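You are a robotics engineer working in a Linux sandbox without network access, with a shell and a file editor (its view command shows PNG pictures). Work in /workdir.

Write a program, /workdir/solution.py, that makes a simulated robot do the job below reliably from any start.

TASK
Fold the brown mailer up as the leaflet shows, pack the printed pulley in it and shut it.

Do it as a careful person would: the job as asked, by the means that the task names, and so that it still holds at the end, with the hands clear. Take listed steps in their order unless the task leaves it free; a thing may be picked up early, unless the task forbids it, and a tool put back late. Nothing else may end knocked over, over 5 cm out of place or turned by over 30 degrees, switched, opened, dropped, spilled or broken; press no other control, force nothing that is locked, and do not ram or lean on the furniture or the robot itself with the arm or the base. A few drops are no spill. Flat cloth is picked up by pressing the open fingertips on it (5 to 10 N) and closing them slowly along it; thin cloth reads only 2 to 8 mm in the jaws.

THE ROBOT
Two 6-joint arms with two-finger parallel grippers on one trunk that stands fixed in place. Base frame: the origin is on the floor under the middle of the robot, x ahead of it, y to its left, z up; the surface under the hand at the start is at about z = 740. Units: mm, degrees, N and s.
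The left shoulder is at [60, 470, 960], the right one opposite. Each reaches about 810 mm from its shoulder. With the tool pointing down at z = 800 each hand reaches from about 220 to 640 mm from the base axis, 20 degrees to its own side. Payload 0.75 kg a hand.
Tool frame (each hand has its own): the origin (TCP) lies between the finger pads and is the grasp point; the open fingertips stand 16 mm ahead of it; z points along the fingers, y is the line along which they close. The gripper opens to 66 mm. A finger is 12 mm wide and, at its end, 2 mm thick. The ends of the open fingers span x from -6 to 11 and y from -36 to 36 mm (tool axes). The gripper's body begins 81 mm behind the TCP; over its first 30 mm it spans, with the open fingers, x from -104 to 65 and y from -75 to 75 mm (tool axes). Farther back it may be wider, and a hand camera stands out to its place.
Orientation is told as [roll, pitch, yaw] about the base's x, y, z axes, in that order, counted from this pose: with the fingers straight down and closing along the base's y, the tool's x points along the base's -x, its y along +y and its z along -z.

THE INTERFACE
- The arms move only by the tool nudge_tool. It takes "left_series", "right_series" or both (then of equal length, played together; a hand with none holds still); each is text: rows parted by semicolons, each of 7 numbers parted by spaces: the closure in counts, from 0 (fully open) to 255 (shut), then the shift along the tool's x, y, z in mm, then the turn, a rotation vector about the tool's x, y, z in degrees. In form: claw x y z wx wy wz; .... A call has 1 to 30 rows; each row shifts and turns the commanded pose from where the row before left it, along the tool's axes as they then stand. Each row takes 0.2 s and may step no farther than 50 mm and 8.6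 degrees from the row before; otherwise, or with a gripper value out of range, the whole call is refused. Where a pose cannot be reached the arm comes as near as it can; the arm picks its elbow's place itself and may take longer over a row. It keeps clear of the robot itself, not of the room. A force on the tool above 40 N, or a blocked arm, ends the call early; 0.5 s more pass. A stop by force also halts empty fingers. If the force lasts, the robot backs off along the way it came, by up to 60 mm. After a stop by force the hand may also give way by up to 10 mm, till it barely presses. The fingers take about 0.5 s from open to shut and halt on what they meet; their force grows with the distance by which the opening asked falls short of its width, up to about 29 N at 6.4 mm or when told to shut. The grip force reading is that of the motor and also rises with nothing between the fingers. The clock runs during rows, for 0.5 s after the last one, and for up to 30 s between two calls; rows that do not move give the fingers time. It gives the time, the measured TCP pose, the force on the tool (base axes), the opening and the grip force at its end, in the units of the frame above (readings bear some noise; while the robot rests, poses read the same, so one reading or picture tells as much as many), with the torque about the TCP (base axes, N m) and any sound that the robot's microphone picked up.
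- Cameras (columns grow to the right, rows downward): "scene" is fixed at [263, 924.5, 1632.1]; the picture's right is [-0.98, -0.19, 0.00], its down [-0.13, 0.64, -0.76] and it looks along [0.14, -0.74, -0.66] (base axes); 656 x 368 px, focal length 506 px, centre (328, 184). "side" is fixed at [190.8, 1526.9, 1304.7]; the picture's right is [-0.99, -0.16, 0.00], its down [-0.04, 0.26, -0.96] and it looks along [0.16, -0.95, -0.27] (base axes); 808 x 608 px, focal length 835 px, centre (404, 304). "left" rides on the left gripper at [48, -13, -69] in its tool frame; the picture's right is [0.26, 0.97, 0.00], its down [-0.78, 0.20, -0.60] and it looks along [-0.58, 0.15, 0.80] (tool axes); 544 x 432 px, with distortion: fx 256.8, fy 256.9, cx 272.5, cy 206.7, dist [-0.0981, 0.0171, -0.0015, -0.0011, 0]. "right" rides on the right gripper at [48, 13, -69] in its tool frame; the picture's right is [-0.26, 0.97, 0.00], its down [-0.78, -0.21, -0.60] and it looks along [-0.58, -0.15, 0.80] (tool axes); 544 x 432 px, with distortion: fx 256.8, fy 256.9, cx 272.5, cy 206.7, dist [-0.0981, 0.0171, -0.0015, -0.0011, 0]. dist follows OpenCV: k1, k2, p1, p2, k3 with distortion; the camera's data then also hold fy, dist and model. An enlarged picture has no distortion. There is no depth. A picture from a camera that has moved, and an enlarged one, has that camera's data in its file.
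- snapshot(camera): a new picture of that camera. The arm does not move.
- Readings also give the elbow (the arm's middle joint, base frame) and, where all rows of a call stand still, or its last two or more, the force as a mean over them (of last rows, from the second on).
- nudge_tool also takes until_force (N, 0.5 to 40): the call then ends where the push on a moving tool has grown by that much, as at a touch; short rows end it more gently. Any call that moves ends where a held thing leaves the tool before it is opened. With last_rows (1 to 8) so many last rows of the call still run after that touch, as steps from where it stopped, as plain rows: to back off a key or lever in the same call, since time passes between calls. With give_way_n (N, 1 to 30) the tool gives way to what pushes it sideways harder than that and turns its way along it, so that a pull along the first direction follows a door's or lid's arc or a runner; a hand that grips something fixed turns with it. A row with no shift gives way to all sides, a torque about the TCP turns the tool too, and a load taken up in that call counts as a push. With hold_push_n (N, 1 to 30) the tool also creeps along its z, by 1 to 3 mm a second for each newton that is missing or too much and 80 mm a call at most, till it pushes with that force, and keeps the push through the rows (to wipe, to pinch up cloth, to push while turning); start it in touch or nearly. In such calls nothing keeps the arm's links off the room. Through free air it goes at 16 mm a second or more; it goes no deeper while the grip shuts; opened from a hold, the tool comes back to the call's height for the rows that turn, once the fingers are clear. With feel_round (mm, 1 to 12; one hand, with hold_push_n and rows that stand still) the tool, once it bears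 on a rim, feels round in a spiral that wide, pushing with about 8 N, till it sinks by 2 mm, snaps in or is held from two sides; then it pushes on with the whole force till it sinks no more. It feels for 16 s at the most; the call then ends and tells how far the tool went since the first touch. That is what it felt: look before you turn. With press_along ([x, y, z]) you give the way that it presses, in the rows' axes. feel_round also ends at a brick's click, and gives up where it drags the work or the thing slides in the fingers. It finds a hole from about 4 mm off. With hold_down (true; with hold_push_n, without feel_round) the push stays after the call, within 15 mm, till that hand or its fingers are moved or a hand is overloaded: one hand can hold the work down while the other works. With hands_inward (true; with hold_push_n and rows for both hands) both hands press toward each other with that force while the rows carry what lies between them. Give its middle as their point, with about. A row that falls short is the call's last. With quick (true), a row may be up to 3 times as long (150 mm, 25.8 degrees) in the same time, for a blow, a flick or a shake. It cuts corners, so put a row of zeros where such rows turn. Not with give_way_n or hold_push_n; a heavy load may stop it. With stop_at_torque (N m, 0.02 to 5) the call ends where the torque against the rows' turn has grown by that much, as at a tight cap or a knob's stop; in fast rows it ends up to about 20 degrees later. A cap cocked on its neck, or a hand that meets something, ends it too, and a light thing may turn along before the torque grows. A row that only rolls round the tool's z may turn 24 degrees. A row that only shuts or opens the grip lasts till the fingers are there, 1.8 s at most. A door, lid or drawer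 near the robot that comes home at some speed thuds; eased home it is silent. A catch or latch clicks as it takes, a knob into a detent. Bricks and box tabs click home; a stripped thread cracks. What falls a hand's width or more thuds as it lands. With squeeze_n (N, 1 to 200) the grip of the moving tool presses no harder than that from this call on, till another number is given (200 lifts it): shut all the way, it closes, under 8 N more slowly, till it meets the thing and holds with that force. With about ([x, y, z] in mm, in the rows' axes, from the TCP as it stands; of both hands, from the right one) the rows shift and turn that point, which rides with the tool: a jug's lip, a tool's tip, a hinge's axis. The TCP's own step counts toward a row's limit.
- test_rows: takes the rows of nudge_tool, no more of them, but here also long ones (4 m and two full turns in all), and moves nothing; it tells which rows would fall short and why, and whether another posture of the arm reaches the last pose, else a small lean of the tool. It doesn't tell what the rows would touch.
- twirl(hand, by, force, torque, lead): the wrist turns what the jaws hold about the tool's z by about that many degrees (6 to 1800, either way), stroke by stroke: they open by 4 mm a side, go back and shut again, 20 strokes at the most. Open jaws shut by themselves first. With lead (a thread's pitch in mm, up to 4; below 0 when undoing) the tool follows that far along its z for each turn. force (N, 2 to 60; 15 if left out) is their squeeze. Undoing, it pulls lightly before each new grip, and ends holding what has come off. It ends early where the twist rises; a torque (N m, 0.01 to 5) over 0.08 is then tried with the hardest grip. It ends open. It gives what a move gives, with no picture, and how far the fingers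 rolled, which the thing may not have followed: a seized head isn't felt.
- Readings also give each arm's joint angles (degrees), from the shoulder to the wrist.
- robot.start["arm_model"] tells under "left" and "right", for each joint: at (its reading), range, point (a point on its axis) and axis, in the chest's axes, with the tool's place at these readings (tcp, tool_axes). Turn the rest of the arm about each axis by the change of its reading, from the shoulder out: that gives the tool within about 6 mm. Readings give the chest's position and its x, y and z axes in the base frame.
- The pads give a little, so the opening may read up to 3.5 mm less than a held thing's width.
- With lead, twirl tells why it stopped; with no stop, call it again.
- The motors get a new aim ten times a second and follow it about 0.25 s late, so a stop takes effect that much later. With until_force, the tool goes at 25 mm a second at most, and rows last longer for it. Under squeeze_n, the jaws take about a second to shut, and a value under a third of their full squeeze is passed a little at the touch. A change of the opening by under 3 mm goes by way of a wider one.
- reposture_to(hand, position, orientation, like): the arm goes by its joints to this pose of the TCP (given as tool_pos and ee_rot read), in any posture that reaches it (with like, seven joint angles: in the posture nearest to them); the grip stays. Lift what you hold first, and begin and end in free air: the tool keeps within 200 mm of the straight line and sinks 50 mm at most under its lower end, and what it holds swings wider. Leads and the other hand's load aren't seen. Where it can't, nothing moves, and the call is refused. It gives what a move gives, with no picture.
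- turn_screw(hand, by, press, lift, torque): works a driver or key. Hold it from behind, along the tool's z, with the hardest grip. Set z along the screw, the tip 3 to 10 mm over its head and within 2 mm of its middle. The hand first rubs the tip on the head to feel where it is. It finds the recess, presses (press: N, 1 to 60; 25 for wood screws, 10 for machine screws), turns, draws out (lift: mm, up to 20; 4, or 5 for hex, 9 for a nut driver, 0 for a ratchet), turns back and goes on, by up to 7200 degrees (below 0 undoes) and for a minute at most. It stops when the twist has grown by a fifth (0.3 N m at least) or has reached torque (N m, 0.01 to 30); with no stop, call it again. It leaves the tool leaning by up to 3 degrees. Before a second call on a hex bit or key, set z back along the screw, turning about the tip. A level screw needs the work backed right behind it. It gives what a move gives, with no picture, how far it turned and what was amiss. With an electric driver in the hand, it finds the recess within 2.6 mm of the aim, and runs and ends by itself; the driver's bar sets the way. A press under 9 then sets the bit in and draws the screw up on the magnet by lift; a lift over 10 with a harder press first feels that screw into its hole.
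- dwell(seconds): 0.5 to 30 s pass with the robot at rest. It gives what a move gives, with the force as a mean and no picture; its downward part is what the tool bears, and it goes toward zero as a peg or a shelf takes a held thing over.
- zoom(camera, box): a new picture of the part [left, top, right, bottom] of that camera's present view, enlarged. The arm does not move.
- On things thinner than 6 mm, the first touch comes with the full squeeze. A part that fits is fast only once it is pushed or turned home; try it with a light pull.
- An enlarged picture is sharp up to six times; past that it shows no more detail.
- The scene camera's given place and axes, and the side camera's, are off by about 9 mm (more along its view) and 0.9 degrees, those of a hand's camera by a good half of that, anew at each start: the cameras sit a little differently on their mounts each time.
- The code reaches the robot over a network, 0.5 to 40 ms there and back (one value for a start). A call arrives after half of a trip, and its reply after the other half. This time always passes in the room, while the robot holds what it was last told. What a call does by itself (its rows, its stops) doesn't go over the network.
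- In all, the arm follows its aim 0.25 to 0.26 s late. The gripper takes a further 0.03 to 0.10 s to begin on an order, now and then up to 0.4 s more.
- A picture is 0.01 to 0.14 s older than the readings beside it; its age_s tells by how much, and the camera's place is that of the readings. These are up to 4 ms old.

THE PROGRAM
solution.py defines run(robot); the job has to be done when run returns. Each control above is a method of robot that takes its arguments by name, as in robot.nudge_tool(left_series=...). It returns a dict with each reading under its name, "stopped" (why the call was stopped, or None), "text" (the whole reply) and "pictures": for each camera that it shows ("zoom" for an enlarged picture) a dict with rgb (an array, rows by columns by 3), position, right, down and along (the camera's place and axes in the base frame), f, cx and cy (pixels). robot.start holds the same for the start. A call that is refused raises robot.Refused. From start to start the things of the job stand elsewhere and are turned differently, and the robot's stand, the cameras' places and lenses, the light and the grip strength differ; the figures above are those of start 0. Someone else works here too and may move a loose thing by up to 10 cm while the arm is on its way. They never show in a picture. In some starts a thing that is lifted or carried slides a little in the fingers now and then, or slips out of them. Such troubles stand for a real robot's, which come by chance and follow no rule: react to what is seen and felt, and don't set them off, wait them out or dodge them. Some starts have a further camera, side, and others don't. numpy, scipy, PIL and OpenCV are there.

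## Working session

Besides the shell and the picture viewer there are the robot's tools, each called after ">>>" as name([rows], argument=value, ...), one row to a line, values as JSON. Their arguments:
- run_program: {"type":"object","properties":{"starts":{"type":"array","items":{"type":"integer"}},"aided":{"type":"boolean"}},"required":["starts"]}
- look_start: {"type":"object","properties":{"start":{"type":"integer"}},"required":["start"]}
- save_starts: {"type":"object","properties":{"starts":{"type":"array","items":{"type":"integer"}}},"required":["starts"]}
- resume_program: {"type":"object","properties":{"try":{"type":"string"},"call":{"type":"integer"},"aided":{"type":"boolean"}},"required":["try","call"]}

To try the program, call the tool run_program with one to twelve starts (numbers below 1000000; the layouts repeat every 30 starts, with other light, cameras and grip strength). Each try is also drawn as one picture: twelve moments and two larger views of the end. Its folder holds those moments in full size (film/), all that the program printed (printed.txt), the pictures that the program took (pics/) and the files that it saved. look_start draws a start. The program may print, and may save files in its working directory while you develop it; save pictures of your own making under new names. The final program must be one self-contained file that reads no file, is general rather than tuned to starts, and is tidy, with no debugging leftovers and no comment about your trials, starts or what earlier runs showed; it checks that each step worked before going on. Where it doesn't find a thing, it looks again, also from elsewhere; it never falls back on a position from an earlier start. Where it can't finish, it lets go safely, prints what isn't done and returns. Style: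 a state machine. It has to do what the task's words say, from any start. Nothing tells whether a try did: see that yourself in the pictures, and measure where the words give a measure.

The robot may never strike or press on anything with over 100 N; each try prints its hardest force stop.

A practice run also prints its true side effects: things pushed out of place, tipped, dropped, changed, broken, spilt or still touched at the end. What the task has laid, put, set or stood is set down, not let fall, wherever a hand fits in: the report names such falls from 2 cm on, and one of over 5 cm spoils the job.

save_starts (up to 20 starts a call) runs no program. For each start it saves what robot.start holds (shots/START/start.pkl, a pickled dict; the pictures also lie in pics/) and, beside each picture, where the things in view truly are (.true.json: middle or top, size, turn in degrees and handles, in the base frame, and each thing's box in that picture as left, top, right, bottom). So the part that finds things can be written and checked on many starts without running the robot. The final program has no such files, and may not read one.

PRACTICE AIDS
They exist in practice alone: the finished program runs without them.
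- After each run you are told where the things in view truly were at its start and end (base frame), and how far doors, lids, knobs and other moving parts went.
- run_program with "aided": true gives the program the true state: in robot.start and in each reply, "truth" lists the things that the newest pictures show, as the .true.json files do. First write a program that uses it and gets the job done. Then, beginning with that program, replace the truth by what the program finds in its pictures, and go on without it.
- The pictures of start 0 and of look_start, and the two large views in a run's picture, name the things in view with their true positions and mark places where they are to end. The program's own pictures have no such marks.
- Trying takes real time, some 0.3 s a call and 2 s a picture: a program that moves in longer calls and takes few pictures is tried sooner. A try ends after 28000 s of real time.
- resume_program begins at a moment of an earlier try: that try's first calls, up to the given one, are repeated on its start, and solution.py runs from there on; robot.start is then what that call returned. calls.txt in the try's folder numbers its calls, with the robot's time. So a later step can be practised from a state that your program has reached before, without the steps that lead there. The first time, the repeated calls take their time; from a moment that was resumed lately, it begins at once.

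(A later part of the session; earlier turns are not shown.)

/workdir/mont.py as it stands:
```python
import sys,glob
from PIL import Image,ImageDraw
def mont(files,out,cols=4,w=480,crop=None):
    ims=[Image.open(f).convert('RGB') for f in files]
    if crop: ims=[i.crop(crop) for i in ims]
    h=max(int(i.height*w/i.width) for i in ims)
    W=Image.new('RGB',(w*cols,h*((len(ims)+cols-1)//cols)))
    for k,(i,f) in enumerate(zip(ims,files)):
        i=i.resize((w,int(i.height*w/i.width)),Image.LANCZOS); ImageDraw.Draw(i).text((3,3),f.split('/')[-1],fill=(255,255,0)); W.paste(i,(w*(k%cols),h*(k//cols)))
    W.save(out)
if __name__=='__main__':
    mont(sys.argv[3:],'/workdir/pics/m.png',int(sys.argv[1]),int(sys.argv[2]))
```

```bash
cd /workdir/dev && wc -l *.py && cat x.sh && cat p1_arm.py
```

```text
   13 a1.py
   18 a2.py
   35 a3.py
   29 a4.py
   50 a5.py
   39 a6.py
   11 an.py
   67 dbg.py
   74 dry.py
    5 e.py
   24 e1.py
   15 e10.py
   25 e2.py
   12 e3.py
   18 e4.py
   21 e5.py
   15 e6.py
   14 e7.py
   17 e8.py
   18 e9.py
   80 lib0.py
    7 mk.py
  275 p1_arm.py
   99 p2_cal.py
   65 p3_flat.py
   66 p4_box.py
  114 p5_job.py
    7 t.py
   21 t2.py
   49 vis0.py
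 1303 total
cd /workdir/dev; python3 mk.py p1_arm.py p2_cal.py p3_flat.py p4_box.py p5_job.py dbg.py "$@"
import cv2
import numpy as np
from scipy.ndimage import map_coordinates
from scipy.optimize import least_squares
from scipy.spatial.transform import Rotation

# ---------------------------------------------------------------- geometry helpers

HANDS = ("left", "right")
SIDE = {"left": 1, "right": -1}
OTHER = {"left": "right", "right": "left"}
TABLE_Z = 740.0
UP = np.array([0.0, 0.0, 1.0])
TOOL_DOWN = np.diag([-1.0, 1.0, -1.0])


def vec(*values):
    return np.array(values, float)


def unit(v):
    return np.asarray(v, float) / np.linalg.norm(v)


def cosd(a):
    return np.cos(np.radians(a))


def sind(a):
    return np.sin(np.radians(a))


def cross(a, b):
    return a[..., [1, 2, 0]] * b[..., [2, 0, 1]] - a[..., [2, 0, 1]] * b[..., [1, 2, 0]]


def turn(rotvec):
    """Rotation matrix of a rotation vector in degrees."""
    w = np.radians(np.asarray(rotvec, float))
    angle = np.sqrt(w @ w)
    if angle < 1e-12:
        return np.eye(3)
    x, y, z = w / angle
    k = np.array([[0, -z, y], [z, 0, -x], [-y, x, 0]])
    return np.eye(3) + np.sin(angle) * k + (1 - np.cos(angle)) * k @ k


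def turn_of(matrix):
    return np.degrees(Rotation.from_matrix(matrix).as_rotvec())


def nearest_rotation(matrix):
    return Rotation.from_matrix(matrix).as_matrix()


def tool_axes(z, x=None, y=None):
    """Tool orientation with the fingers along z and its x (or y) as near as can be to the given one."""
    z = unit(z)
    if x is None:
        x = cross(np.asarray(y, float), z)
    x = np.asarray(x, float)
    x = unit(x - z * (x @ z))
    return np.column_stack([x, cross(z, x), z])


# ---------------------------------------------------------------- arms

TIP = vec(4.0, 0.0, 15.5)                       # middle of the fingertips, tool frame
WRIST_TO_TIP = vec(4.0, 0.0, 215.5)
REACH = 585.0                                   # from the shoulder to the wrist, with a margin
JOINTS = [0, 1, 3, 4, 5, 6]                     # the third reading is no real joint
STIFFNESS = vec(43, 265, 227, 78, 37, 10.4)     # N m per radian
FRICTION_LAG = vec(0.30, 0.60, 0.50, 0.15, 0.17, 0.35)   # degrees
SAG = vec(0, 0.125, 0.125, 0.6, 0.8, 0)         # degrees per N m of the arm's own weight
LINK_MASS = vec(0.8, 0.8, 0.3, 0.4, 0.7)
# Spread of the unknowns: joint zeros, shift and tilt of the arm's foot, flex under its weight.
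ERROR_SPREAD = vec(1, 1, 1, 3, 3, 4, 4, 4, 2, 0.4, 0.4, 0.1, 0.001, 0.08, 0.15, 0.4, 0.4, 0.001)


def claw_for(opening):
    return int(round(np.clip(255 * (1 - opening / 66), 0, 255)))


class Arm:
    """One arm: kinematics, the errors of its readings, and what it was last told."""

    def __init__(self, name, start):
        model = start["arm_model"][name]
        chest = vec(0, 0, round(start["chest position"][2]))
        self.name = name
        self.zero = np.array(model["at"])[JOINTS]
        self.limits = np.array(model["range"])[JOINTS]
        self.points = np.array(model["point"])[JOINTS] + chest
        self.axes = np.array([unit(a) for a in np.array(model["axis"])[JOINTS]])
        self.tool = nearest_rotation(np.array(model["tool_axes"]).T)
        self.tip = np.array(model["tcp"]) + chest + self.tool @ TIP
        self.shoulder = self.points[1]
        self.errors = np.zeros(len(ERROR_SPREAD))
        self.mount = None
        self.q = self.zero.copy()
        self.read(start)
        self.claw = claw_for(self.opening)
        self.adopt_reading()
        self.trim = np.zeros(6)

    def chain(self, q):
        """Fingertip, tool axes, joint places and joint axes at these joint angles."""
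        rot, shift, points, axes = np.eye(3), np.zeros(3), [], []
        for point, axis, angle in zip(self.points, self.axes, q - self.zero):
            points.append(rot @ point + shift)
            axes.append(rot @ axis)
            rot = rot @ turn(axis * angle)
            shift = points[-1] - rot @ point
        return rot @ self.tip + shift, rot @ self.tool, np.array(points), np.array(axes)

    @staticmethod
    def weight_torque(tip, rot, points, axes):
        centres = np.vstack([(points[1:5] + points[2:6]) / 2, tip - rot @ vec(14, 0, 115)])
        carried = np.triu(np.ones((6, 5)), -1) * LINK_MASS
        lever = carried @ centres - carried.sum(1)[:, None] * points
        return 9.81e-3 * (cross(lever, -UP) * axes).sum(1)

    def true_pose(self, q, errors=None):
        """Where fingertip and tool really are when the joints read q."""
        e = self.errors if errors is None else errors
        tip, rot = self.chain(q + e[:6] + e[12:] * self.weight_torque(*self.chain(q)))[:2]
        tilt = turn(e[9:12])
        return self.shoulder + tilt @ (tip - self.shoulder) + e[6:9], tilt @ rot

    def solve(self, tip, rot, q, pose_of=None):
        """Joint readings near q that give this pose, and how far short they fall (mm)."""
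        pose_of = pose_of or self.true_pose
        for _ in range(40):
            at, axes_at = pose_of(q)[:2]
            miss = np.r_[tip - at, 200 * np.radians(turn_of(rot @ axes_at.T))]
            if np.linalg.norm(miss) < 0.03:
                break
            at, _, points, axes = self.chain(q)
            jac = np.r_[cross(axes, at - points).T, 200 * axes.T]
            step = np.degrees(np.linalg.solve(jac.T @ jac + 20 * np.eye(6), jac.T @ miss))
            q = np.clip(q + step * min(1, 15 / np.abs(step).max()), *self.limits.T)
        return q, np.linalg.norm(miss)

    def within_reach(self, tip, rot):
        """These tool axes, leaned toward the shoulder as far as the arm needs to reach tip."""
        for _ in range(80):
            if np.linalg.norm(tip - rot @ WRIST_TO_TIP - self.shoulder) < REACH:
                break
            rot = turn(unit(cross(rot[:, 2], tip - self.shoulder))) @ rot
        return rot

    def read(self, reply):
        n = self.name
        self.read_rot = Rotation.from_euler("xyz", reply[n + "_ee_rot"], degrees=True).as_matrix() @ TOOL_DOWN
        self.read_tcp = np.array(reply[n + "_tool_pos"], float)
        self.q = np.array(reply[n + "_joint angles"], float)[JOINTS]
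        self.opening = reply[n + "_opening"]
        self.force = np.array(reply.get(n + "_mean force", reply[n + "_wrist_force"]), float)

    def adopt_reading(self):
        """After a stop the robot takes the measured pose as its command."""
        at, axes_at = self.chain(self.q - SAG * self.weight_torque(*self.chain(self.q)))[:2]
        self.command = (at - axes_at @ TIP, axes_at)
        self.aim_q = self.q.copy()
        self.aim = self.true_pose(self.q)
        self.slack = np.zeros(6)
        self.push = np.zeros(3)

    @property
    def pose(self):
        return self.true_pose(self.q)

    @property
    def felt(self):
        """The force that the fingertip exerts, from how far the soft joints lag behind their aim."""
        at, _, points, axes = self.chain(self.q)
        levers = cross(axes, at - points) / 1000
        torque = STIFFNESS * np.radians(self.aim_q + self.trim - self.q) + levers @ self.push
        doubt = STIFFNESS * np.radians(FRICTION_LAG)
        levers, torque = levers / doubt[:, None], torque / doubt
        return np.linalg.solve(levers.T @ levers + np.eye(3) / 60, levers.T @ torque)

    def row_to(self, tip, rot, claw, push):
        """The row that brings the fingertip to this pose, pushing with this force (N)."""
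        q, _ = self.solve(tip, rot, self.aim_q)
        self.slack = np.clip(self.slack + (q - self.aim_q) / 0.08, -1, 1)
        at, axes_at, points, axes = self.chain(q)
        torque = cross(axes, at - points) @ push / 1000
        lead = (FRICTION_LAG * self.slack - SAG * self.weight_torque(at, axes_at, points, axes)
                + np.degrees(torque / STIFFNESS) + self.trim)
        at, axes_at = self.chain(q + lead)[:2]
        tcp = at - axes_at @ TIP
        last_tcp, last_rot = self.command
        step = np.round(np.r_[last_rot.T @ (tcp - last_tcp), turn_of(last_rot.T @ axes_at)], 3)
        step[3:] *= min(1, 8.55 / (np.linalg.norm(step[3:]) + 1e-9))
        self.command = (tcp, last_rot @ turn(step[3:]))
        self.aim, self.aim_q, self.claw, self.push = (tip, rot), q, claw, push
        return "%d " % claw + " ".join("%.3f" % s for s in step)


class Trouble(Exception):
    """A step did not go as planned."""


class Pose:
    """Aim for a hand: fingertip, tool axes, opening (mm) and push (N); None keeps what it was."""

    def __init__(self, tip=None, rot=None, opening=None, push=None):
        self.tip, self.rot, self.opening, self.push = tip, rot, opening, push


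class Body:
    """Moves both hands through fingertip poses in the room's true coordinates."""

    def __init__(self, robot):
        self.robot = robot
        self.arms = {h: Arm(h, robot.start) for h in HANDS}
        self.reply = robot.start

    def take(self, reply):
        self.reply = reply
        for arm in self.arms.values():
            arm.read(reply)

    def reposture(self, hand, tcp):
        self.take(self.robot.reposture_to(hand=hand, position=list(map(float, tcp)), orientation=[0, 0, 0]))
        arm = self.arms[hand]
        arm.adopt_reading()
        if not self.reply["stopped"]:
            arm.command = (np.array(tcp, float), TOOL_DOWN)

    def move(self, ways, step=25.0, rest=0):
        """Plays each hand's poses, leg by leg together."""
        ways = {h: w if isinstance(w, list) else [w] for h, w in ways.items()}
        rows = {h: [] for h in ways}
        last = {h: (*self.arms[h].aim, self.arms[h].claw, self.arms[h].push) for h in ways}
        for leg in range(max(map(len, ways.values()))):
            goal, count = {}, 1
            for h, way in ways.items():
                p = way[leg] if leg < len(way) else Pose()
                wanted = (p.tip, p.rot, None if p.opening is None else claw_for(p.opening), p.push)
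                tip, rot, claw, push = (old if new is None else new for old, new in zip(last[h], wanted))
                goal[h] = (tip, self.arms[h].within_reach(tip, rot), claw, push)
                count = max(count, np.linalg.norm(goal[h][0] - last[h][0]) / step,
                            np.linalg.norm(turn_of(last[h][1].T @ goal[h][1])) / 7.5,
                            np.linalg.norm(goal[h][3] - last[h][3]) / 6)
            count = int(np.ceil(count))
            for h in ways:
                (tip0, rot0, _, push0), (tip1, rot1, claw, push1) = last[h], goal[h]
                swing = turn_of(rot0.T @ rot1)
                rows[h] += [(tip0 + (tip1 - tip0) * f, rot0 @ turn(swing * f), claw, push0 + (push1 - push0) * f)
                            for f in np.arange(1, count + 1) / count]
            last = goal
        rows = {h: r + r[-1:] * rest for h, r in rows.items()}
        for first in range(0, max(map(len, rows.values())), 30):
            series = {h + "_series": "; ".join(self.arms[h].row_to(*row) for row in r[first:first + 30])
                      for h, r in rows.items()}
            self.take(self.robot.nudge_tool(**series))
            stop = self.reply["stopped"] or next((key for key in self.reply if "out of reach" in key), None)
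            if stop:
                for arm in self.arms.values():
                    arm.adopt_reading()
                raise Trouble(stop)

    def settle(self, hand, tolerance=0.7):
        """In free air, trims the command till the fingertip rests on its aim."""
        arm = self.arms[hand]
        for attempt in range(4):
            if np.linalg.norm(arm.aim[0] - arm.pose[0]) < tolerance:
                break
            miss = arm.aim_q - arm.q
            turned = miss * arm.slack < 0
            arm.trim = np.clip(arm.trim + np.clip(miss, -0.3, 0.3) * np.where(turned, 0.3, 0.8), -0.6, 0.6)
            arm.slack = np.where(np.abs(miss) > 0.07, np.sign(miss), arm.slack)
            self.move({hand: Pose()})
```

```bash
cd /workdir/dev && cat p4_box.py p5_job.py dbg.py e.py
```

```text
# ---------------------------------------------------------------- the mailer

# The blank's own frame: origin under the middle of its floor, u toward the lid, v to the left.
MID = 1.5                                       # half the card's thickness; the creases lie there


def mirrored(half):
    return half + [(u, -v) for u, v in half[::-1] if v]


def blank_panels():
    """For each panel: its parent, a point of its crease, the way it runs from there, its outline."""
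    panels = {
        "floor": (None, None, None, mirrored([(-54, 88.4), (54.2, 88.4)])),
        "front": ("floor", (-54, 0), (-1, 0),
                  mirrored([(-97, 0), (-98, 4.5), (-101, 8.3), (-107, 10.3), (-107, 85), (-54, 85)])),
        "back": ("floor", (54.2, 0), (1, 0), mirrored([(54.2, 85), (107.1, 85)])),
        "lid": ("back", (107.1, 0), (1, 0), mirrored([(107.1, 77.3), (211.6, 77.3)])),
        "flap": ("lid", (211.6, 0), (1, 0),
                 mirrored([(211.6, 72.5), (238, 72.3), (247, 70), (254, 64.5), (258, 58), (259, 50)]))}
    ear = [(105, 85), (103.5, 112), (90.5, 136), (62, 136), (58.3, 132), (56.5, 85)]
    for hand, s in SIDE.items():
        for name, parent, crease, outline in (
                ("front ear", "front", 85, [(-u, v) for u, v in ear]),
                ("back ear", "back", 85, ear[::-1]),
                ("outer", "floor", 88.4, [(-55.5, 88.4), (-55.5, 141.3), (55.5, 141.3), (55.5, 88.4)]),
                ("top", hand + " outer", 141.3, [(-51, 141.3), (-50.5, 148), (50.5, 148), (51, 141.3)]),
                ("inner", hand + " top", 148, [(-50.5, 148), (-48.5, 200), (48.5, 200), (50.5, 148)]),
                ("wing", "lid", 77.3,
                 [(110, 77.3), (114.8, 91), (123, 101), (134, 110), (155, 121.5), (191, 121.5), (205, 77.3)])):
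            panels[hand + " " + name] = (parent, (0, s * crease), (0, s), [(u, s * v) for u, v in outline][::s])
    return panels


PANELS = blank_panels()


class Mailer:
    """Where the mailer lies (x, y, yaw) and how far each crease is folded."""

    def __init__(self, place, angles=None):
        self.place = np.array(place, float)
        self.angles = dict(angles or {name: 0.0 for name in PANELS})
        self.frames = {"floor": (turn([0, 0, place[2]]), vec(place[0], place[1], TABLE_Z))}
        self.axes = self.frames["floor"][0]

    def folded(self, angles):
        return Mailer(self.place, {**self.angles, **angles})

    def frame(self, name):
        if name not in self.frames:
            parent, crease, way, _ = PANELS[name]
            rot, shift = self.frame(parent)
            fold, pivot = turn(self.angles[name] * vec(way[1], -way[0], 0)), vec(*crease, MID)
            self.frames[name] = rot @ fold, shift + rot @ (pivot - fold @ pivot)
        return self.frames[name]

    def at(self, u, v, z, panel="floor"):
        """Where the point is now that lies at u, v, z while the blank is flat and rides on this panel."""
        rot, shift = self.frame(panel)
        return rot @ vec(u, v, z) + shift

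    def tool(self, lean_u, lean_v, x):
        """Tool axes with the wrist leaning toward u and v by these degrees and x near that way."""
        return self.axes @ tool_axes(-vec(*np.tan(np.radians([lean_u, lean_v])), 1), x=[*x, 0])

# ---------------------------------------------------------------- the job

NO_PUSH = np.zeros(3)


def finger_at(point, rot, toward, opening, push=NO_PUSH):
    """Pose that puts on point the tip of the finger which lies toward that direction."""
    y = rot[:, 1] * np.sign(rot[:, 1] @ toward)
    return Pose(point - y * opening / 2, rot, opening, push)


class Job:
    def __init__(self, body, box):
        self.body, self.arms, self.box = body, body.arms, box

    def go(self, hand, way, step=25.0, rest=0):
        self.body.move({hand: way}, step, rest)

    def travel(self, goals, height):
        """Brings hands to their poses by way of this height over the table."""
        ways = {}
        for hand, goal in goals.items():
            tip = self.arms[hand].aim[0]
            ways[hand] = [Pose(push=NO_PUSH), Pose(vec(*tip[:2], max(tip[2], TABLE_Z + height))),
                          Pose(vec(*goal.tip[:2], max(goal.tip[2], TABLE_Z + height)), goal.rot, goal.opening), goal]
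        self.body.move(ways, 30)

    def hold(self, hand, u, v, lean_u, lean_v, force, height=30):
        """Presses the card to the table with both fingers."""
        box, s = self.box, SIDE[hand]
        self.travel({hand: Pose(box.at(u, s * v, 14), box.tool(lean_u, s * lean_v, (0, s)), 60)}, height)
        self.go(hand, [Pose(box.at(u, s * v, 5)), Pose(push=-force * UP)], 4)

    def drag(self, place):
        box = self.box
        u = np.clip(350 - box.place[0], 0, 150)

        def on(box, s, z, force=0):
            return Pose(box.at(u, s * 68, z), box.tool(0, s * 25, (0, s)), 0, -force * UP)

        self.travel({h: on(box, s, 14) for h, s in SIDE.items()}, 40)
        self.body.move({h: [on(box, s, 5), on(box, s, 5, 5)] for h, s in SIDE.items()}, 4)
        between = [Mailer(box.place + (place - box.place) * f, box.angles) for f in np.linspace(0.2, 1, 5)]
        self.body.move({h: [on(b, s, 5, 5) for b in between] for h, s in SIDE.items()}, 8)
        rep('dragged')
        self.box = between[-1]
        self.body.move({h: [on(self.box, s, 5), on(self.box, s, 20)] for h, s in SIDE.items()}, 3)

    def lift_edge(self, hand, panel, u, v):
        """Presses a fingertip on the cut edge of a flat panel and lifts it by friction."""
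        box, s, arm = self.box, SIDE[hand], self.arms[hand]
        rot, out = box.tool(0, s * 20, (-1, 0)), box.axes[:, 1] * s

        def on_edge(angle, force, shift):
            b = box.folded({panel: angle})
            return finger_at(b.at(u, s * v, MID, panel) + shift, rot, out, 66, force * b.frame(panel)[0] @ vec(0, -s, 0.15))

        for attempt in range(3):
            self.travel({hand: on_edge(0, 0, 12 * out + 10 * UP)}, 30)
            self.go(hand, on_edge(0, 0, 10 * out + 3.5 * UP), 4)
            self.body.settle(hand)
            self.go(hand, [on_edge(0, 0, d * out + 0.4 * UP) for d in (6, -2)], 2)
            self.go(hand, [on_edge(0, 4, -out), on_edge(0, 8, -out)])
            shift = arm.pose[0] - on_edge(0, 0, 0).tip
            rep('edge %s' % (box.axes.T @ shift), hand)
            for angle in (0, 6, 12, 18, 24, 30, 38):
                if np.linalg.norm((arm.pose[0] - arm.aim[0])[:2]) > 9:
                    break
                self.go(hand, on_edge(angle, 8, shift), 2)
                rep(angle, hand)
            held = np.linalg.norm((arm.pose[0] - arm.aim[0])[:2]) < 9
            self.go(hand, [Pose(push=NO_PUSH), on_edge(angle, 0, 14 * out + 8 * UP)], 8)
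            rep('released', hand)
            if held or angle > 30:
                return
        raise Trouble("the %s did not come up" % panel)

    def raise_by_ear(self, hand, wall, angle, skew, bend):
        box, s, e = self.box, SIDE[hand], PANELS[wall][2][0]
        ear = hand + " " + wall + " ear"

        def on_ear(angle, v, opening):
            b = box.folded({ear: bend, wall: angle})
            return Pose(b.at(e * 76, s * v, MID, ear), b.frame(ear)[0] @ tool_axes([-e * sind(skew), -s * cosd(skew), 0], x=[-1, 0, 0]), opening)

        rot, out = on_ear(0, 110, 40).rot, box.axes[:, 1] * s
        self.go(hand, finger_at(box.at(e * 76, s * 146, 22), rot, out, 44))
        self.go(hand, [finger_at(box.at(e * 76, s * 146, 8), rot, out, 44), finger_at(box.at(e * 76, s * 130, 7), rot, out, 44), on_ear(0, 110, 44)], 8)
        self.go(hand, Pose(opening=0), rest=3)
        rep('grip %g' % self.arms[hand].opening, hand)
        if not 1 < self.arms[hand].opening < 6:
            raise Trouble("the %s is not in the grip" % ear)
        self.go(hand, [on_ear(a, 110, 0) for a in np.linspace(0, angle, 12)[1:]])
        rep('raised', hand)
        self.go(hand, Pose(opening=40), rest=3)
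        self.go(hand, on_ear(angle, 165, 40))
        rep('away', hand)

    def fold_back(self, hand):
        box, s = self.box, SIDE[hand]
        self.hold(OTHER[hand], 0, 165, 0, 35, 10)

        def under(angle, v=108):
            p = box.folded({"back": angle, "lid": 0}).at(165, s * v, -6, "lid")
            return Pose(vec(*p[:2], max(p[2], TABLE_Z + 6)), box.tool(0, s * 40, (-1, 0)), 0)

        self.go(hand, [Pose(box.at(40, s * 170, 60)), under(0, 170), under(0, 135)])
        self.go(hand, [under(0)], 8)
        for a0, a1 in ((10, 50), (60, 90), (100, 130), (140, 170)):
            self.go(hand, [under(a) for a in range(a0, a1 + 1, 10)], 22)
            rep(a1, hand)
        self.go(hand, [under(a) for a in range(160, 59, -10)] + [under(60, 170)], 22)
        rep('rel', hand)

import pickle, base64, time
np.set_printoptions(suppress=True,linewidth=200,precision=1)
AB={'front wall':'F','back wall':'B','lid':'lid','tuck flap':'flap','left front ear':'lfe','right front ear':'rfe','left back ear':'lbe','right back ear':'rbe','left outer wall':'lo','left wall top':'lt','left inner wall':'li','right outer wall':'ro','right wall top':'rt','right inner wall':'ri','left lid wing':'lw','right lid wing':'rw'}
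_out=open('out.txt','w')
_print=print; STRICT=True
def print(*a): _print(*a,file=_out); _out.flush()
class Spy:
    def __init__(s,robot,n=0): s._r=robot; s.start=robot.start; s.Refused=robot.Refused; s.n=n; s.log=[]; s.last=robot.start
    def __getattr__(s,name):
        def f(**k):
            r=getattr(s._r,name)(**k); s.n+=1; s.last=r; s.log.append((s.n,name,k,dict(r)))
            for key in r:
                if 'sound' in key or 'hear' in key or 'short' in key or 'reach' in key: print('  #',s.n,key,r[key])
            return r
        return f
    def truth(s):
        T={t['name']:t for t in s.last.get('truth',[])}; m=T.get('brown mailer')
        o='' if not m else 'box %s %d t%d '%([int(x) for x in m['centre']],m['yaw']+90,m['tilt'])
        return o+' '.join('%s=%g'%(a,T['brown mailer '+k]['now']) for k,a in AB.items() if 'brown mailer '+k in T and abs(T['brown mailer '+k]['now'])>0.4)
    def zoom_at(s,cam,p,size):
        c=s.cams[cam]; d=np.array(p)-c['position']; z=d@c['along']
        x=c['cx']+c['f']*(d@c['right'])/z; y=c['cy']+c['f']*(d@c['down'])/z; H,W=c['shape'][:2]
        h=min(H/2,c['f']*size/z/2); w=h*W/H; x=np.clip(x,w,W-w); y=np.clip(y,h,H-h)
        return s.zoom(camera=cam,box=[int(x-w),int(y-h),int(x+w),int(y+h)])
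def checkpoint(name,body,**extra):
    spy=body.robot
    pickle.dump(dict(n=spy.n,cams=spy.cams,arms={h:a.__dict__ for h,a in body.arms.items()},**extra),open('cp_%s.pkl'%name,'wb')); print('CHECKPOINT',name,spy.n)
def begin(robot):
    S=pickle.loads(base64.b64decode(STATE)) if 'STATE' in globals() else None
    spy=Spy(robot,S['n'] if S else 0)
    if S is None:
        spy.cams={k:{**{a:b for a,b in c.items() if a!='rgb'},'shape':c['rgb'].shape} for k,c in robot.start['pictures'].items()}
        return Body(spy),spy,None
    body=Body.__new__(Body); body.robot=spy; body.reply=robot.start; body.arms={}; spy.cams=S['cams']
    for h,d in S['arms'].items(): a=Arm.__new__(Arm); a.__dict__.update(d); body.arms[h]=a
    return body,spy,S
def finish(spy): pickle.dump(spy.log,open('log.pkl','wb'))
def setup(robot):
    global body,spy,S,L,R,J
    body,spy,S=begin(robot); L,R=body.arms['left'],body.arms['right']
    J=Job(body,Mailer(S['place'],S.get('angles')) if S else None)
def loc(p): return J.box.axes.T@(p-J.box.at(0,0,0))
def rep(t='',h=None):
    print(t,'#%d'%spy.n,*['%s %s lag %s'%(k[0].upper(),loc(a.pose[0]),J.box.axes.T@(a.aim[0]-a.pose[0])) for k,a in body.arms.items() if h in(None,k)],spy.truth())
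def cp(name): checkpoint(name,body,place=J.box.place,angles=J.box.angles)
def sync():
    T={t['name']:t for t in spy.last.get('truth',[])}
    J.box=J.box.folded({k.replace(' wall top',' top').replace(' wall','').replace('lid wing','wing').replace('tuck ',''):T['brown mailer '+k]['now'] for k in AB if 'brown mailer '+k in T})
def pic(size=330,z=50,cams=('scene','side')):
    for c in cams: spy.zoom_at(c,J.box.at(0,0,z),size)
def run(robot):
    setup(robot)
    try: exp()
    except Exception:
        import traceback; print(traceback.format_exc()[-700:]); print(spy.last['text'][:300]); rep('fail'); pic()
    finally: cp("end"); finish(spy)
def cal():
    m={t['name']:t for t in spy.start['truth']}['brown mailer']
    J.box=Mailer(calibrate(body,vec(*m['centre'][:2],m['yaw']+90))); cp('cal')
def flat_look():
    b=J.box
    J.travel({h:Pose(b.at(0,s*110,100),b.tool(0,s*20,(-1,0)),66) for h,s in SIDE.items()},30)
    M=[(v,match_outline(v,b.place)) for v in [snap(body,h) for h in HANDS]]
    def res(x):
        pb,Rb=place_of(x); return np.concatenate([((v.project(P@Rb.T+pb)-hit)*nn).sum(1) for v,(P,hit,nn) in M])
    J.box=Mailer(least_squares(res,b.place).x); print('place',J.box.place)
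def exp():
    J.hold('left',10,10,0,40,15); rep('hold')
    J.lift_edge('right','right back ear',76,136)
    J.raise_by_ear('right','back',45,27,55); cp('backup')
    J.fold_back('right'); pic(400,80)
```

View /workdir/pics/leaflet.png

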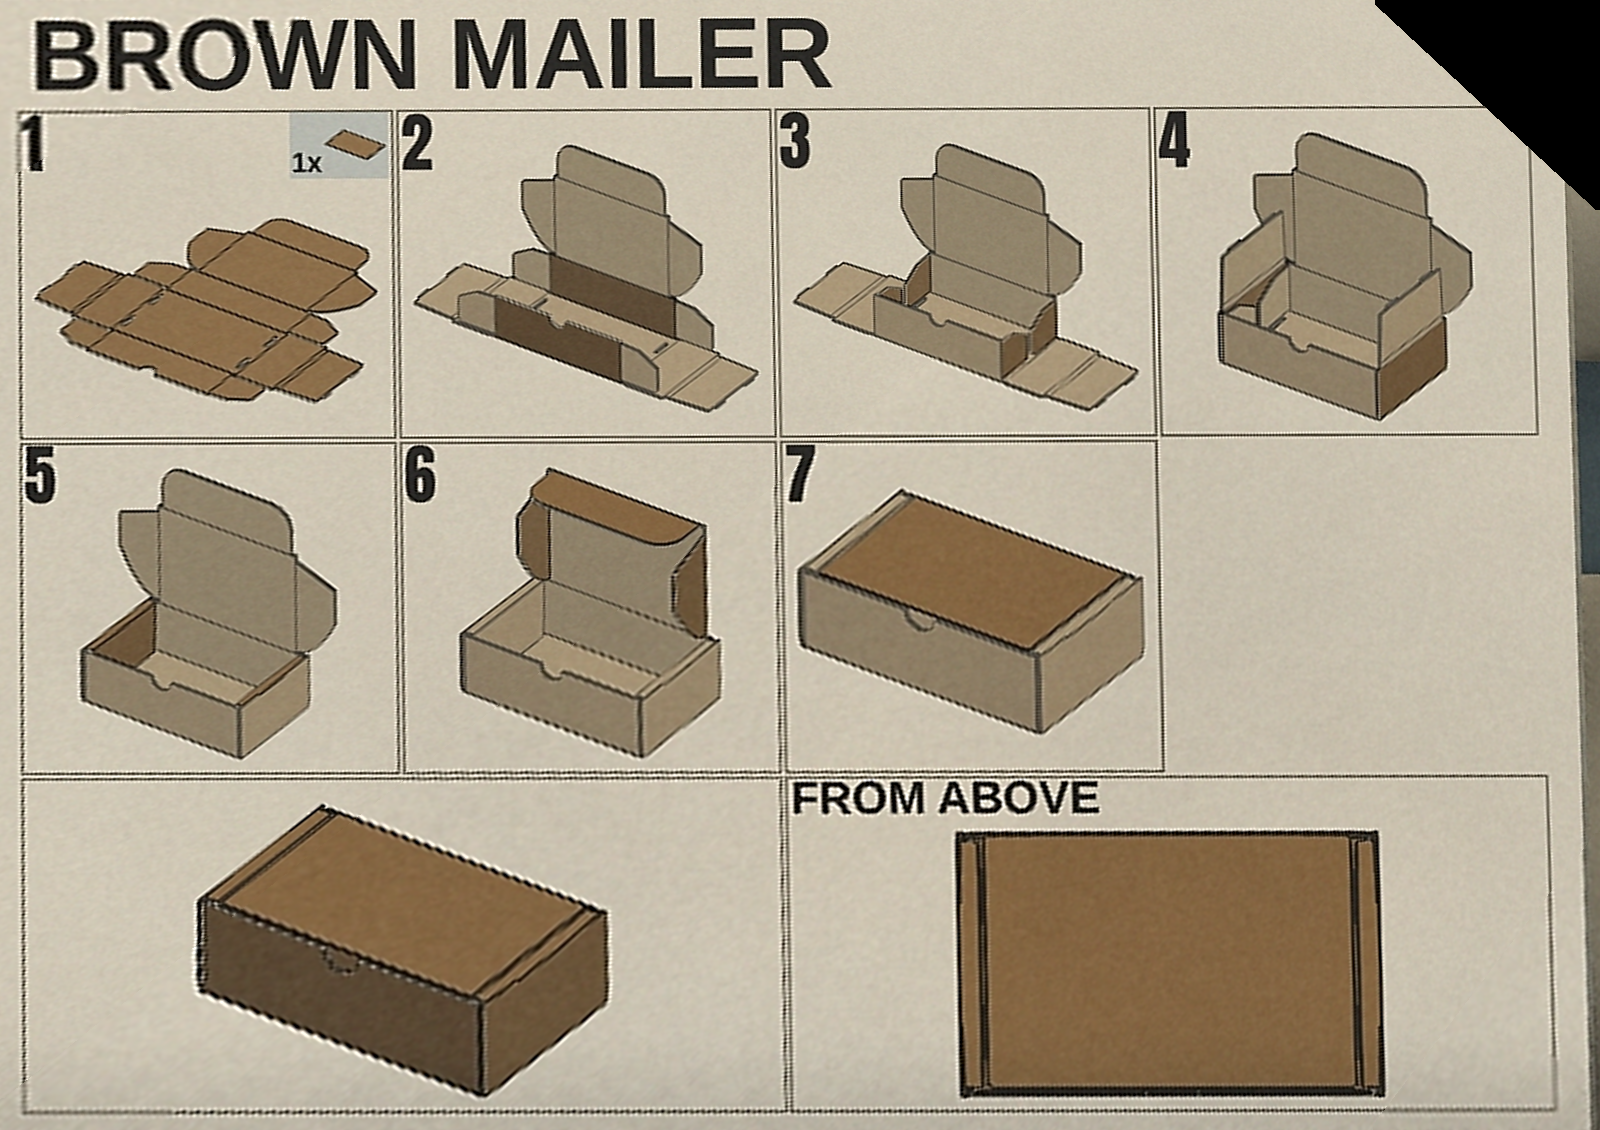

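```bash
cd /workdir/dev && cat dry.py t.py p3_flat.py && cat ../last.sh && cat ../runs/021_start1/out.txt | tail -12; ls ../runs/021_start1 ../runs/021_start1/film
```

```text
import pickle,sys,inspect
from scipy.spatial import cKDTree
for f in ('p1_arm','p2_cal','p4_box','p5_job'): exec(compile(open('/workdir/dev/%s.py'%f).read(),f,'exec'))
np.set_printoptions(suppress=True,linewidth=200,precision=0)
START=pickle.load(open('/workdir/shots/1/start.pkl','rb'))
def rep(*a): pass
def cp(*a): pass
def pic(*a,**k): pass
def sync(): pass
def boxpts(x,y,s,d=10):
    g=[np.linspace(a,b,max(2,int((b-a)/d)+1)) for a,b in (x,y,s)]; P=np.stack(np.meshgrid(*g,indexing='ij'),-1); m=np.ones(P.shape[:3],bool); m[1:-1,1:-1,1:-1]=False
    P=P[m]; P[:,2]=15.5-P[:,2]; return P
PARTS={'rail':boxpts((-30,20),(-75,75),(97,125)),'cam':boxpts((20,65),(-22,22),(82,105)),'body':boxpts((-28,28),(-32,32),(97,225)),'mount':boxpts((-104,-20),(-25,25),(105,170))}
def fingers(o):
    P=[]
    for s in list(range(0,30,3))+list(range(30,98,8)):
        f=min(s/70,1)
        for x in np.linspace(-1-25*f,9+14*f,3 if s<20 else 5):
            for y in (7*f,2+29*f):
                for k in(-1,1): P.append((x,k*(o/2+y),15.5-s))
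    return np.array(P)
def handpts(a):
    tip,R=a.pose; o=66*(1-a.claw/255); F=fingers(o); d={'tip':F[F[:,2]>5],'finger':F[F[:,2]<=5],**PARTS}
    d={k:(P-TIP)@R.T+tip for k,P in d.items()}
    pts=a.chain(a.q)[2]; ax=unit(pts[4]-pts[2]); e1=unit(cross(ax,UP)); e2=cross(ax,e1)
    d['arm']=np.array([pts[4]-ax*t+28*(e1*cosd(w)+e2*sind(w)) for t in range(-20,200,20) for w in range(0,360,45)])
    return np.vstack(list(d.values())),np.concatenate([[k]*len(P) for k,P in d.items()])
def panel_dist(box,name,P):
    R,t=box.frame(name); L=(P-t)@R; poly=np.array(PANELS[name][3],float); A=poly; B=np.roll(poly,-1,0); D=B-A
    w=L[:,None,:2]-A; f=np.clip((w*D).sum(2)/(D*D).sum(1),0,1); d=np.linalg.norm(w-f[...,None]*D,axis=2).min(1)
    ins=(((A[:,1]>L[:,1:2])!=(B[:,1]>L[:,1:2]))&(w[...,0]<w[...,1]*D[:,0]/np.where(D[:,1]==0,1,D[:,1]))).sum(1)%2==1
    return np.hypot(np.where(ins,0,d),np.maximum(abs(L[:,2]-MID)-MID,0))
class Dry(Body):
    def __init__(s):
        s.start=START; super().__init__(s); s.queue={h:[] for h in HANDS}; s.worst={}; s.rows=0; s.calls=0; s.job=None; s.skip=()
        for h,a in s.arms.items():
            def wrap(a=a,f=a.row_to):
                def g(tip,rot,claw,push):
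                    r=f(tip,rot,claw,push); s.queue[a.name].append((a.aim_q.copy(),tip,claw)); return r
                return g
            a.row_to=wrap()
    def take(s,r): s.reply=r
    def dwell(s,**k): return {'stopped':None}
    def note(s,key,val,info):
        if key not in s.worst or val<s.worst[key][0]: s.worst[key]=(val,info)
    def nudge_tool(s,**k):
        fr=[f for f in inspect.stack(0) if f.filename=='p5_job' and f.function not in('go',)]; where='%s:%d'%(fr[0].function,fr[0].lineno) if fr else '-'
        if fr and fr[0].function=='travel' and len(fr)>1: where='tr@%s:%d'%(fr[1].function,fr[1].lineno)
        s.calls+=1
        for i in range(max(map(len,s.queue.values()))):
            s.rows+=1
            for h,Q in s.queue.items():
                if i<len(Q):
                    a=s.arms[h]; q,tip,a.claw=Q[i]; s.note('speed',-abs(q-a.q).max(),(h[0],where)); a.q=q; a.opening=max(2.2,66*(1-a.claw/255))
                    s.note('miss',-np.linalg.norm(a.pose[0]-tip),(h[0],where)); s.note('q5',abs(q[4]),(h[0],where))
                    m=np.minimum(q-a.limits[:,0],a.limits[:,1]-q); s.note('limit',m.min(),(h[0],int(m.argmin())+1,where))
            H={h:handpts(a) for h,a in s.arms.items()}
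            d,j=cKDTree(H['left'][0]).query(H['right'][0]); i0=d.argmin(); s.note('hands',d[i0],(H['left'][1][j[i0]],H['right'][1][i0],where))
            for h,(P,N) in H.items():
                far=(N!='tip')&(N!='finger'); z=np.where(far,P[:,2]-740,99); s.note('table',z.min(),(h[0],N[z.argmin()],where))
                d=np.hypot(np.maximum(P[:,0]-180,0),np.maximum(abs(P[:,2]-803)-30,0)); s.note('stand',d.min(),(h[0],N[d.argmin()],where))
                d=np.where(abs(P[:,1])<260,(625+(P[:,2]-740)*.5-P[:,0])*.9,999); s.note('leaflet',d.min(),(h[0],N[d.argmin()],where))
                for n in PANELS:
                    if n in s.skip or abs(s.job.box.frame(n)[0][2,2])>.999 and s.job.box.frame(n)[1][2]<741: continue
                    d=panel_dist(s.job.box,n,P); s.note(h[0].upper()+'>'+n,d.min(),(N[d.argmin()],where))
        s.queue={h:[] for h in HANDS}
        return {'stopped':None}
    def report(s,title):
        lim=dict(speed=-22,miss=-1,q5=14,limit=6,hands=25,table=12,stand=24,leaflet=10)
        print('==',title,'rows',s.rows,'|','; '.join('%s %.0f %s'%(k,v,' '.join(map(str,i))) for k,(v,i) in s.worst.items() if v<lim.get(k,5))); s.worst={}; s.rows=0
def new(place,**ang):
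    b=Dry(); J=Job(b,Mailer(place).folded({k.replace('_',' '):v for k,v in ang.items()})); b.job=J
    J.travel({h:Pose(J.box.at(0,s*170,120),J.box.tool(0,s*20,(-1,0)),66) for h,s in SIDE.items()},230); b.worst={}; b.rows=0
    return b,J
from dry import *
for place in ((370,-10,0),(300,-10,0),(350,-100,-15)):
    b,J=new(place); print(place)
    J.hold('left',10,10,0,40,15); b.report('hold')
    J.lift_edge('right','right back ear',76,136); b.report('lift')
    J.raise_by_ear('right','back',45,27,55); b.report('raise')
    J.fold_back('right'); b.report('fold')

CARD = 2.8
HALF=[(-97,0),(-98,4.5),(-101,8.3),(-107,10.3),(-107,85),(-105,85),(-103.5,112),(-90.5,136),(-62,136),(-58.3,132),(-56.5,87),(-55.5,88),(-55.5,141.3),(-51,141.3),(-50.5,148),(-48.5,200),(48.5,200),(50.5,148),(51,141.3),(55.5,141.3),(55.5,88),(56.5,87),(58.3,132),(62,136),(90.5,136),(103.5,112),(105,85),(107,85),(107,77.3),(110,77.3),(114.8,91),(123,101),(134,110),(155,121.5),(191,121.5),(205,77.3),(212,77.3),(212,72.5),(238,72.3),(247,70),(254,64.5),(258,58),(259,50),(259,0)]
OUTLINE=np.array(HALF+[(u,-v) for u,v in HALF[-2:0:-1]],float)
def outline_samples():
    P=[];T=[]
    slots=[np.array([(u0,v0),(u0+22.5,v0),(u0+22.5,v0+5.2),(u0,v0+5.2)]) for u0 in(-40,17.5) for v0 in (78.8,-84)]
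    for poly in [OUTLINE]:
      for a,b in zip(poly,np.roll(poly,-1,0)):
        l=np.linalg.norm(b-a); d=(b-a)/l
        if l<4: continue
        for t in np.linspace(2,l-2,max(1,int(l/4))):
            p=a+d*t
            if 53<abs(p[0])<60 and 80<abs(p[1])<134: continue
            if abs(p[1])>198 and 15<abs(p[0])<42: continue
            P.append([*p,CARD]);T.append([*d,0])
    return np.array(P),np.array(T)
EP,ET=outline_samples()
def place_of(b): return vec(b[0],b[1],TABLE_Z),turn([0,0,b[2]])
def match_outline(view,place,ranges=(40,25,15,8,4,3)):
    pb,Rb=place_of(place); pos,R=Rb.T@(view.pos-pb),Rb.T@view.rot
    B=view.smooth[...,2]-view.smooth[...,0]
    dark=cv2.dilate(cv2.morphologyEx((view.smooth.max(2)<75).astype(np.uint8),cv2.MORPH_OPEN,np.ones((7,7))),np.ones((9,9)))
    for rg in ranges:
        px,n=view.edge_normals(EP,ET,(pos,R)); hit,rise=find_steps(np.minimum(B,0),px,n,rg,-255,0)
        ok=view.inside(px)&(rise>12)&(sample(dark,hit,0)==0)&(((EP-pos)@R)[:,2]>20)
        def res(x): return ((view.project(EP[ok],(pos+x[:3],turn(x[3:])@R))-hit[ok])*n[ok]).sum(1)
        o=least_squares(lambda x:np.r_[res(x),x[:3]*.02*rg,x[3:]*.04*rg],np.zeros(6),loss='cauchy',f_scale=rg/6)
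        r=res(o.x); pos=pos+o.x[:3]; R=turn(o.x[3:])@R
    g=np.abs(r)<1
    return EP[ok][g],hit[ok][g],n[ok][g]
def fit_errors(arms,matches,place):
    n=len(ERROR_SPREAD)
    def res(x):
        pb,Rb=place_of(x[-3:]); r=[x[:n]/ERROR_SPREAD*1.5,x[n:2*n]/ERROR_SPREAD*1.5]
        for v,(P,hit,nn) in matches:
            a=arms[v.hand]; tip,R=a.true_pose(v.q,x[:n] if v.hand=='left' else x[n:2*n])
            r.append(((v.project(P@Rb.T+pb,(tip+R@(a.mount[0]-TIP),R@a.mount[1]))-hit)*nn).sum(1)*.3)
        return np.concatenate(r)
    s=least_squares(res,np.r_[arms['left'].errors,arms['right'].errors,place],loss='soft_l1',x_scale=np.r_[ERROR_SPREAD,ERROR_SPREAD,1,1,1],max_nfev=12)
    arms['left'].errors,arms['right'].errors=s.x[:n],s.x[n:2*n]
    return s.x[-3:],np.sqrt(np.mean(s.fun[2*n:]**2))/.3
def snap(body,cam):
    v=View(body.robot.snapshot(camera=cam)['pictures'][cam])
    if cam in HANDS:
        a=body.arms[cam]; v.hand,v.q,v.opening=cam,a.q.copy(),a.opening
        if a.mount is not None:
            tip,R=a.pose; v.pos,v.rot=tip+R@(a.mount[0]-TIP),R@a.mount[1]
    return v
def calibrate(body,place):
    for h in HANDS: body.reposture(h,[330,SIDE[h]*230,980])
    M=[]
    for k,(u,v,z,lean,fwd,yaw) in enumerate([(0,110,180,15,0,0),(60,100,110,35,15,50),(-20,110,70,10,-10,90),(0,70,60,45,0,70),(60,100,50,25,15,0),(-10,120,60,15,10,-50)]):
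        pb,Rb=place_of(place)
        body.move({h:Pose(pb+vec(u,SIDE[h]*v,z),turn([-SIDE[h]*lean,0,0])@turn([0,-fwd,0])@turn([0,0,-SIDE[h]*yaw])@TOOL_DOWN,66) for h in HANDS},rest=1)
        for h in HANDS:
            a=body.arms[h]; v_=snap(body,h)
            if a.mount is None:
                a.mount,q=fit_mount((a.read_rot.T@(v_.pos-a.read_tcp),a.read_rot.T@v_.rot),[v_]); print('mount',a.mount[0],q)
                tip,R=a.pose; v_.pos,v_.rot=tip+R@(a.mount[0]-TIP),R@a.mount[1]
            M.append((v_,match_outline(v_,place))); print(h,len(M[-1][1][0]),'track',a.pose[0]-a.aim[0],a.q-a.aim_q)
        place,rms=fit_errors(body.arms,M,place); print(place,rms)
        for a in body.arms.values(): a.aim=a.true_pose(a.aim_q)
    for a in body.arms.values(): print(a.errors)
    return place
cd /workdir; d=$(ls -d runs/* | tail -1); echo $d $(date +%H:%M); cat $d/out.txt | tail -${1:-200}
z=$(ls $d/pics/*zoom*.png 2>/dev/null | tail -${2:-2}); [ -n "$z" ] && python3 mont.py ${3:-2} ${4:-600} $z
38 #44 R [ 76.5 -87.7  48. ] lag [-0.6 -4.7 -3.3] box [375, -3, 741] -3 t0 rbe=45
released #45 R [  74.3 -108.1   49.3] lag [ 1.7 -0.1  2.9] box [375, -3, 741] -3 t0 rbe=18.9
grip 2.2 #48 R [ 77.  -99.9  23.9] lag [-1.   0.6 -1.9] box [375, -3, 741] -3 t0 rbe=53.4
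raised #49 R [  56.2 -100.    32.1] lag [-1.1  0.7 -0.7] box [375, -3, 741] -3 t0 B=41.6 rbe=55
away #51 R [  24.7 -131.9   61.1] lag [-1.4  1.   2.1] box [375, -3, 741] -3 t0 B=12.9 rbe=27.8
CHECKPOINT backup 51
50 #56 R [ 129.7 -108.1   78.1] lag [1.4 0.1 3.5] box [377, -4, 742] -2 t0 B=13.4 lfe=1.3 rbe=27.6 li=0.5 rw=1.1
90 #57 R [  60.8 -108.5  108.9] lag [0.9 0.5 3.4] box [377, -4, 742] -2 t0 B=13.4 lfe=1.3 rbe=27.6 li=0.5 rw=1.1
130 #58 R [ -12.1 -108.7   88.8] lag [0.8 0.7 2.4] box [377, -4, 742] -2 t0 B=13.4 lfe=1.3 rbe=27.6 li=0.5
170 #59 R [ -55.1 -110.3   26.3] lag [1.4 2.3 1.8] box [377, -4, 742] -2 t0 B=13.4 lfe=1.3 rbe=27.6 li=0.5
rel #60 R [ 116.8 -171.4   91.5] lag [-0.7  1.4  2.2] box [377, -4, 742] -2 t0 B=13.4 lfe=1.3 rbe=27.6 li=0.5 rw=1.1
CHECKPOINT end 62
../runs/021_start1:
calls.txt
cp_backup.pkl
cp_end.pkl
film
film.png
log.pkl
out.txt
pics
printed.txt
solution.py

../runs/021_start1/film:
00_34s.png
01_40s.png
02_45s.png
03_50s.png
04_56s.png
05_61s.png
06_61s.png
07_67s.png
08_72s.png
09_78s.png
10_85s.png
11_85s.png
```

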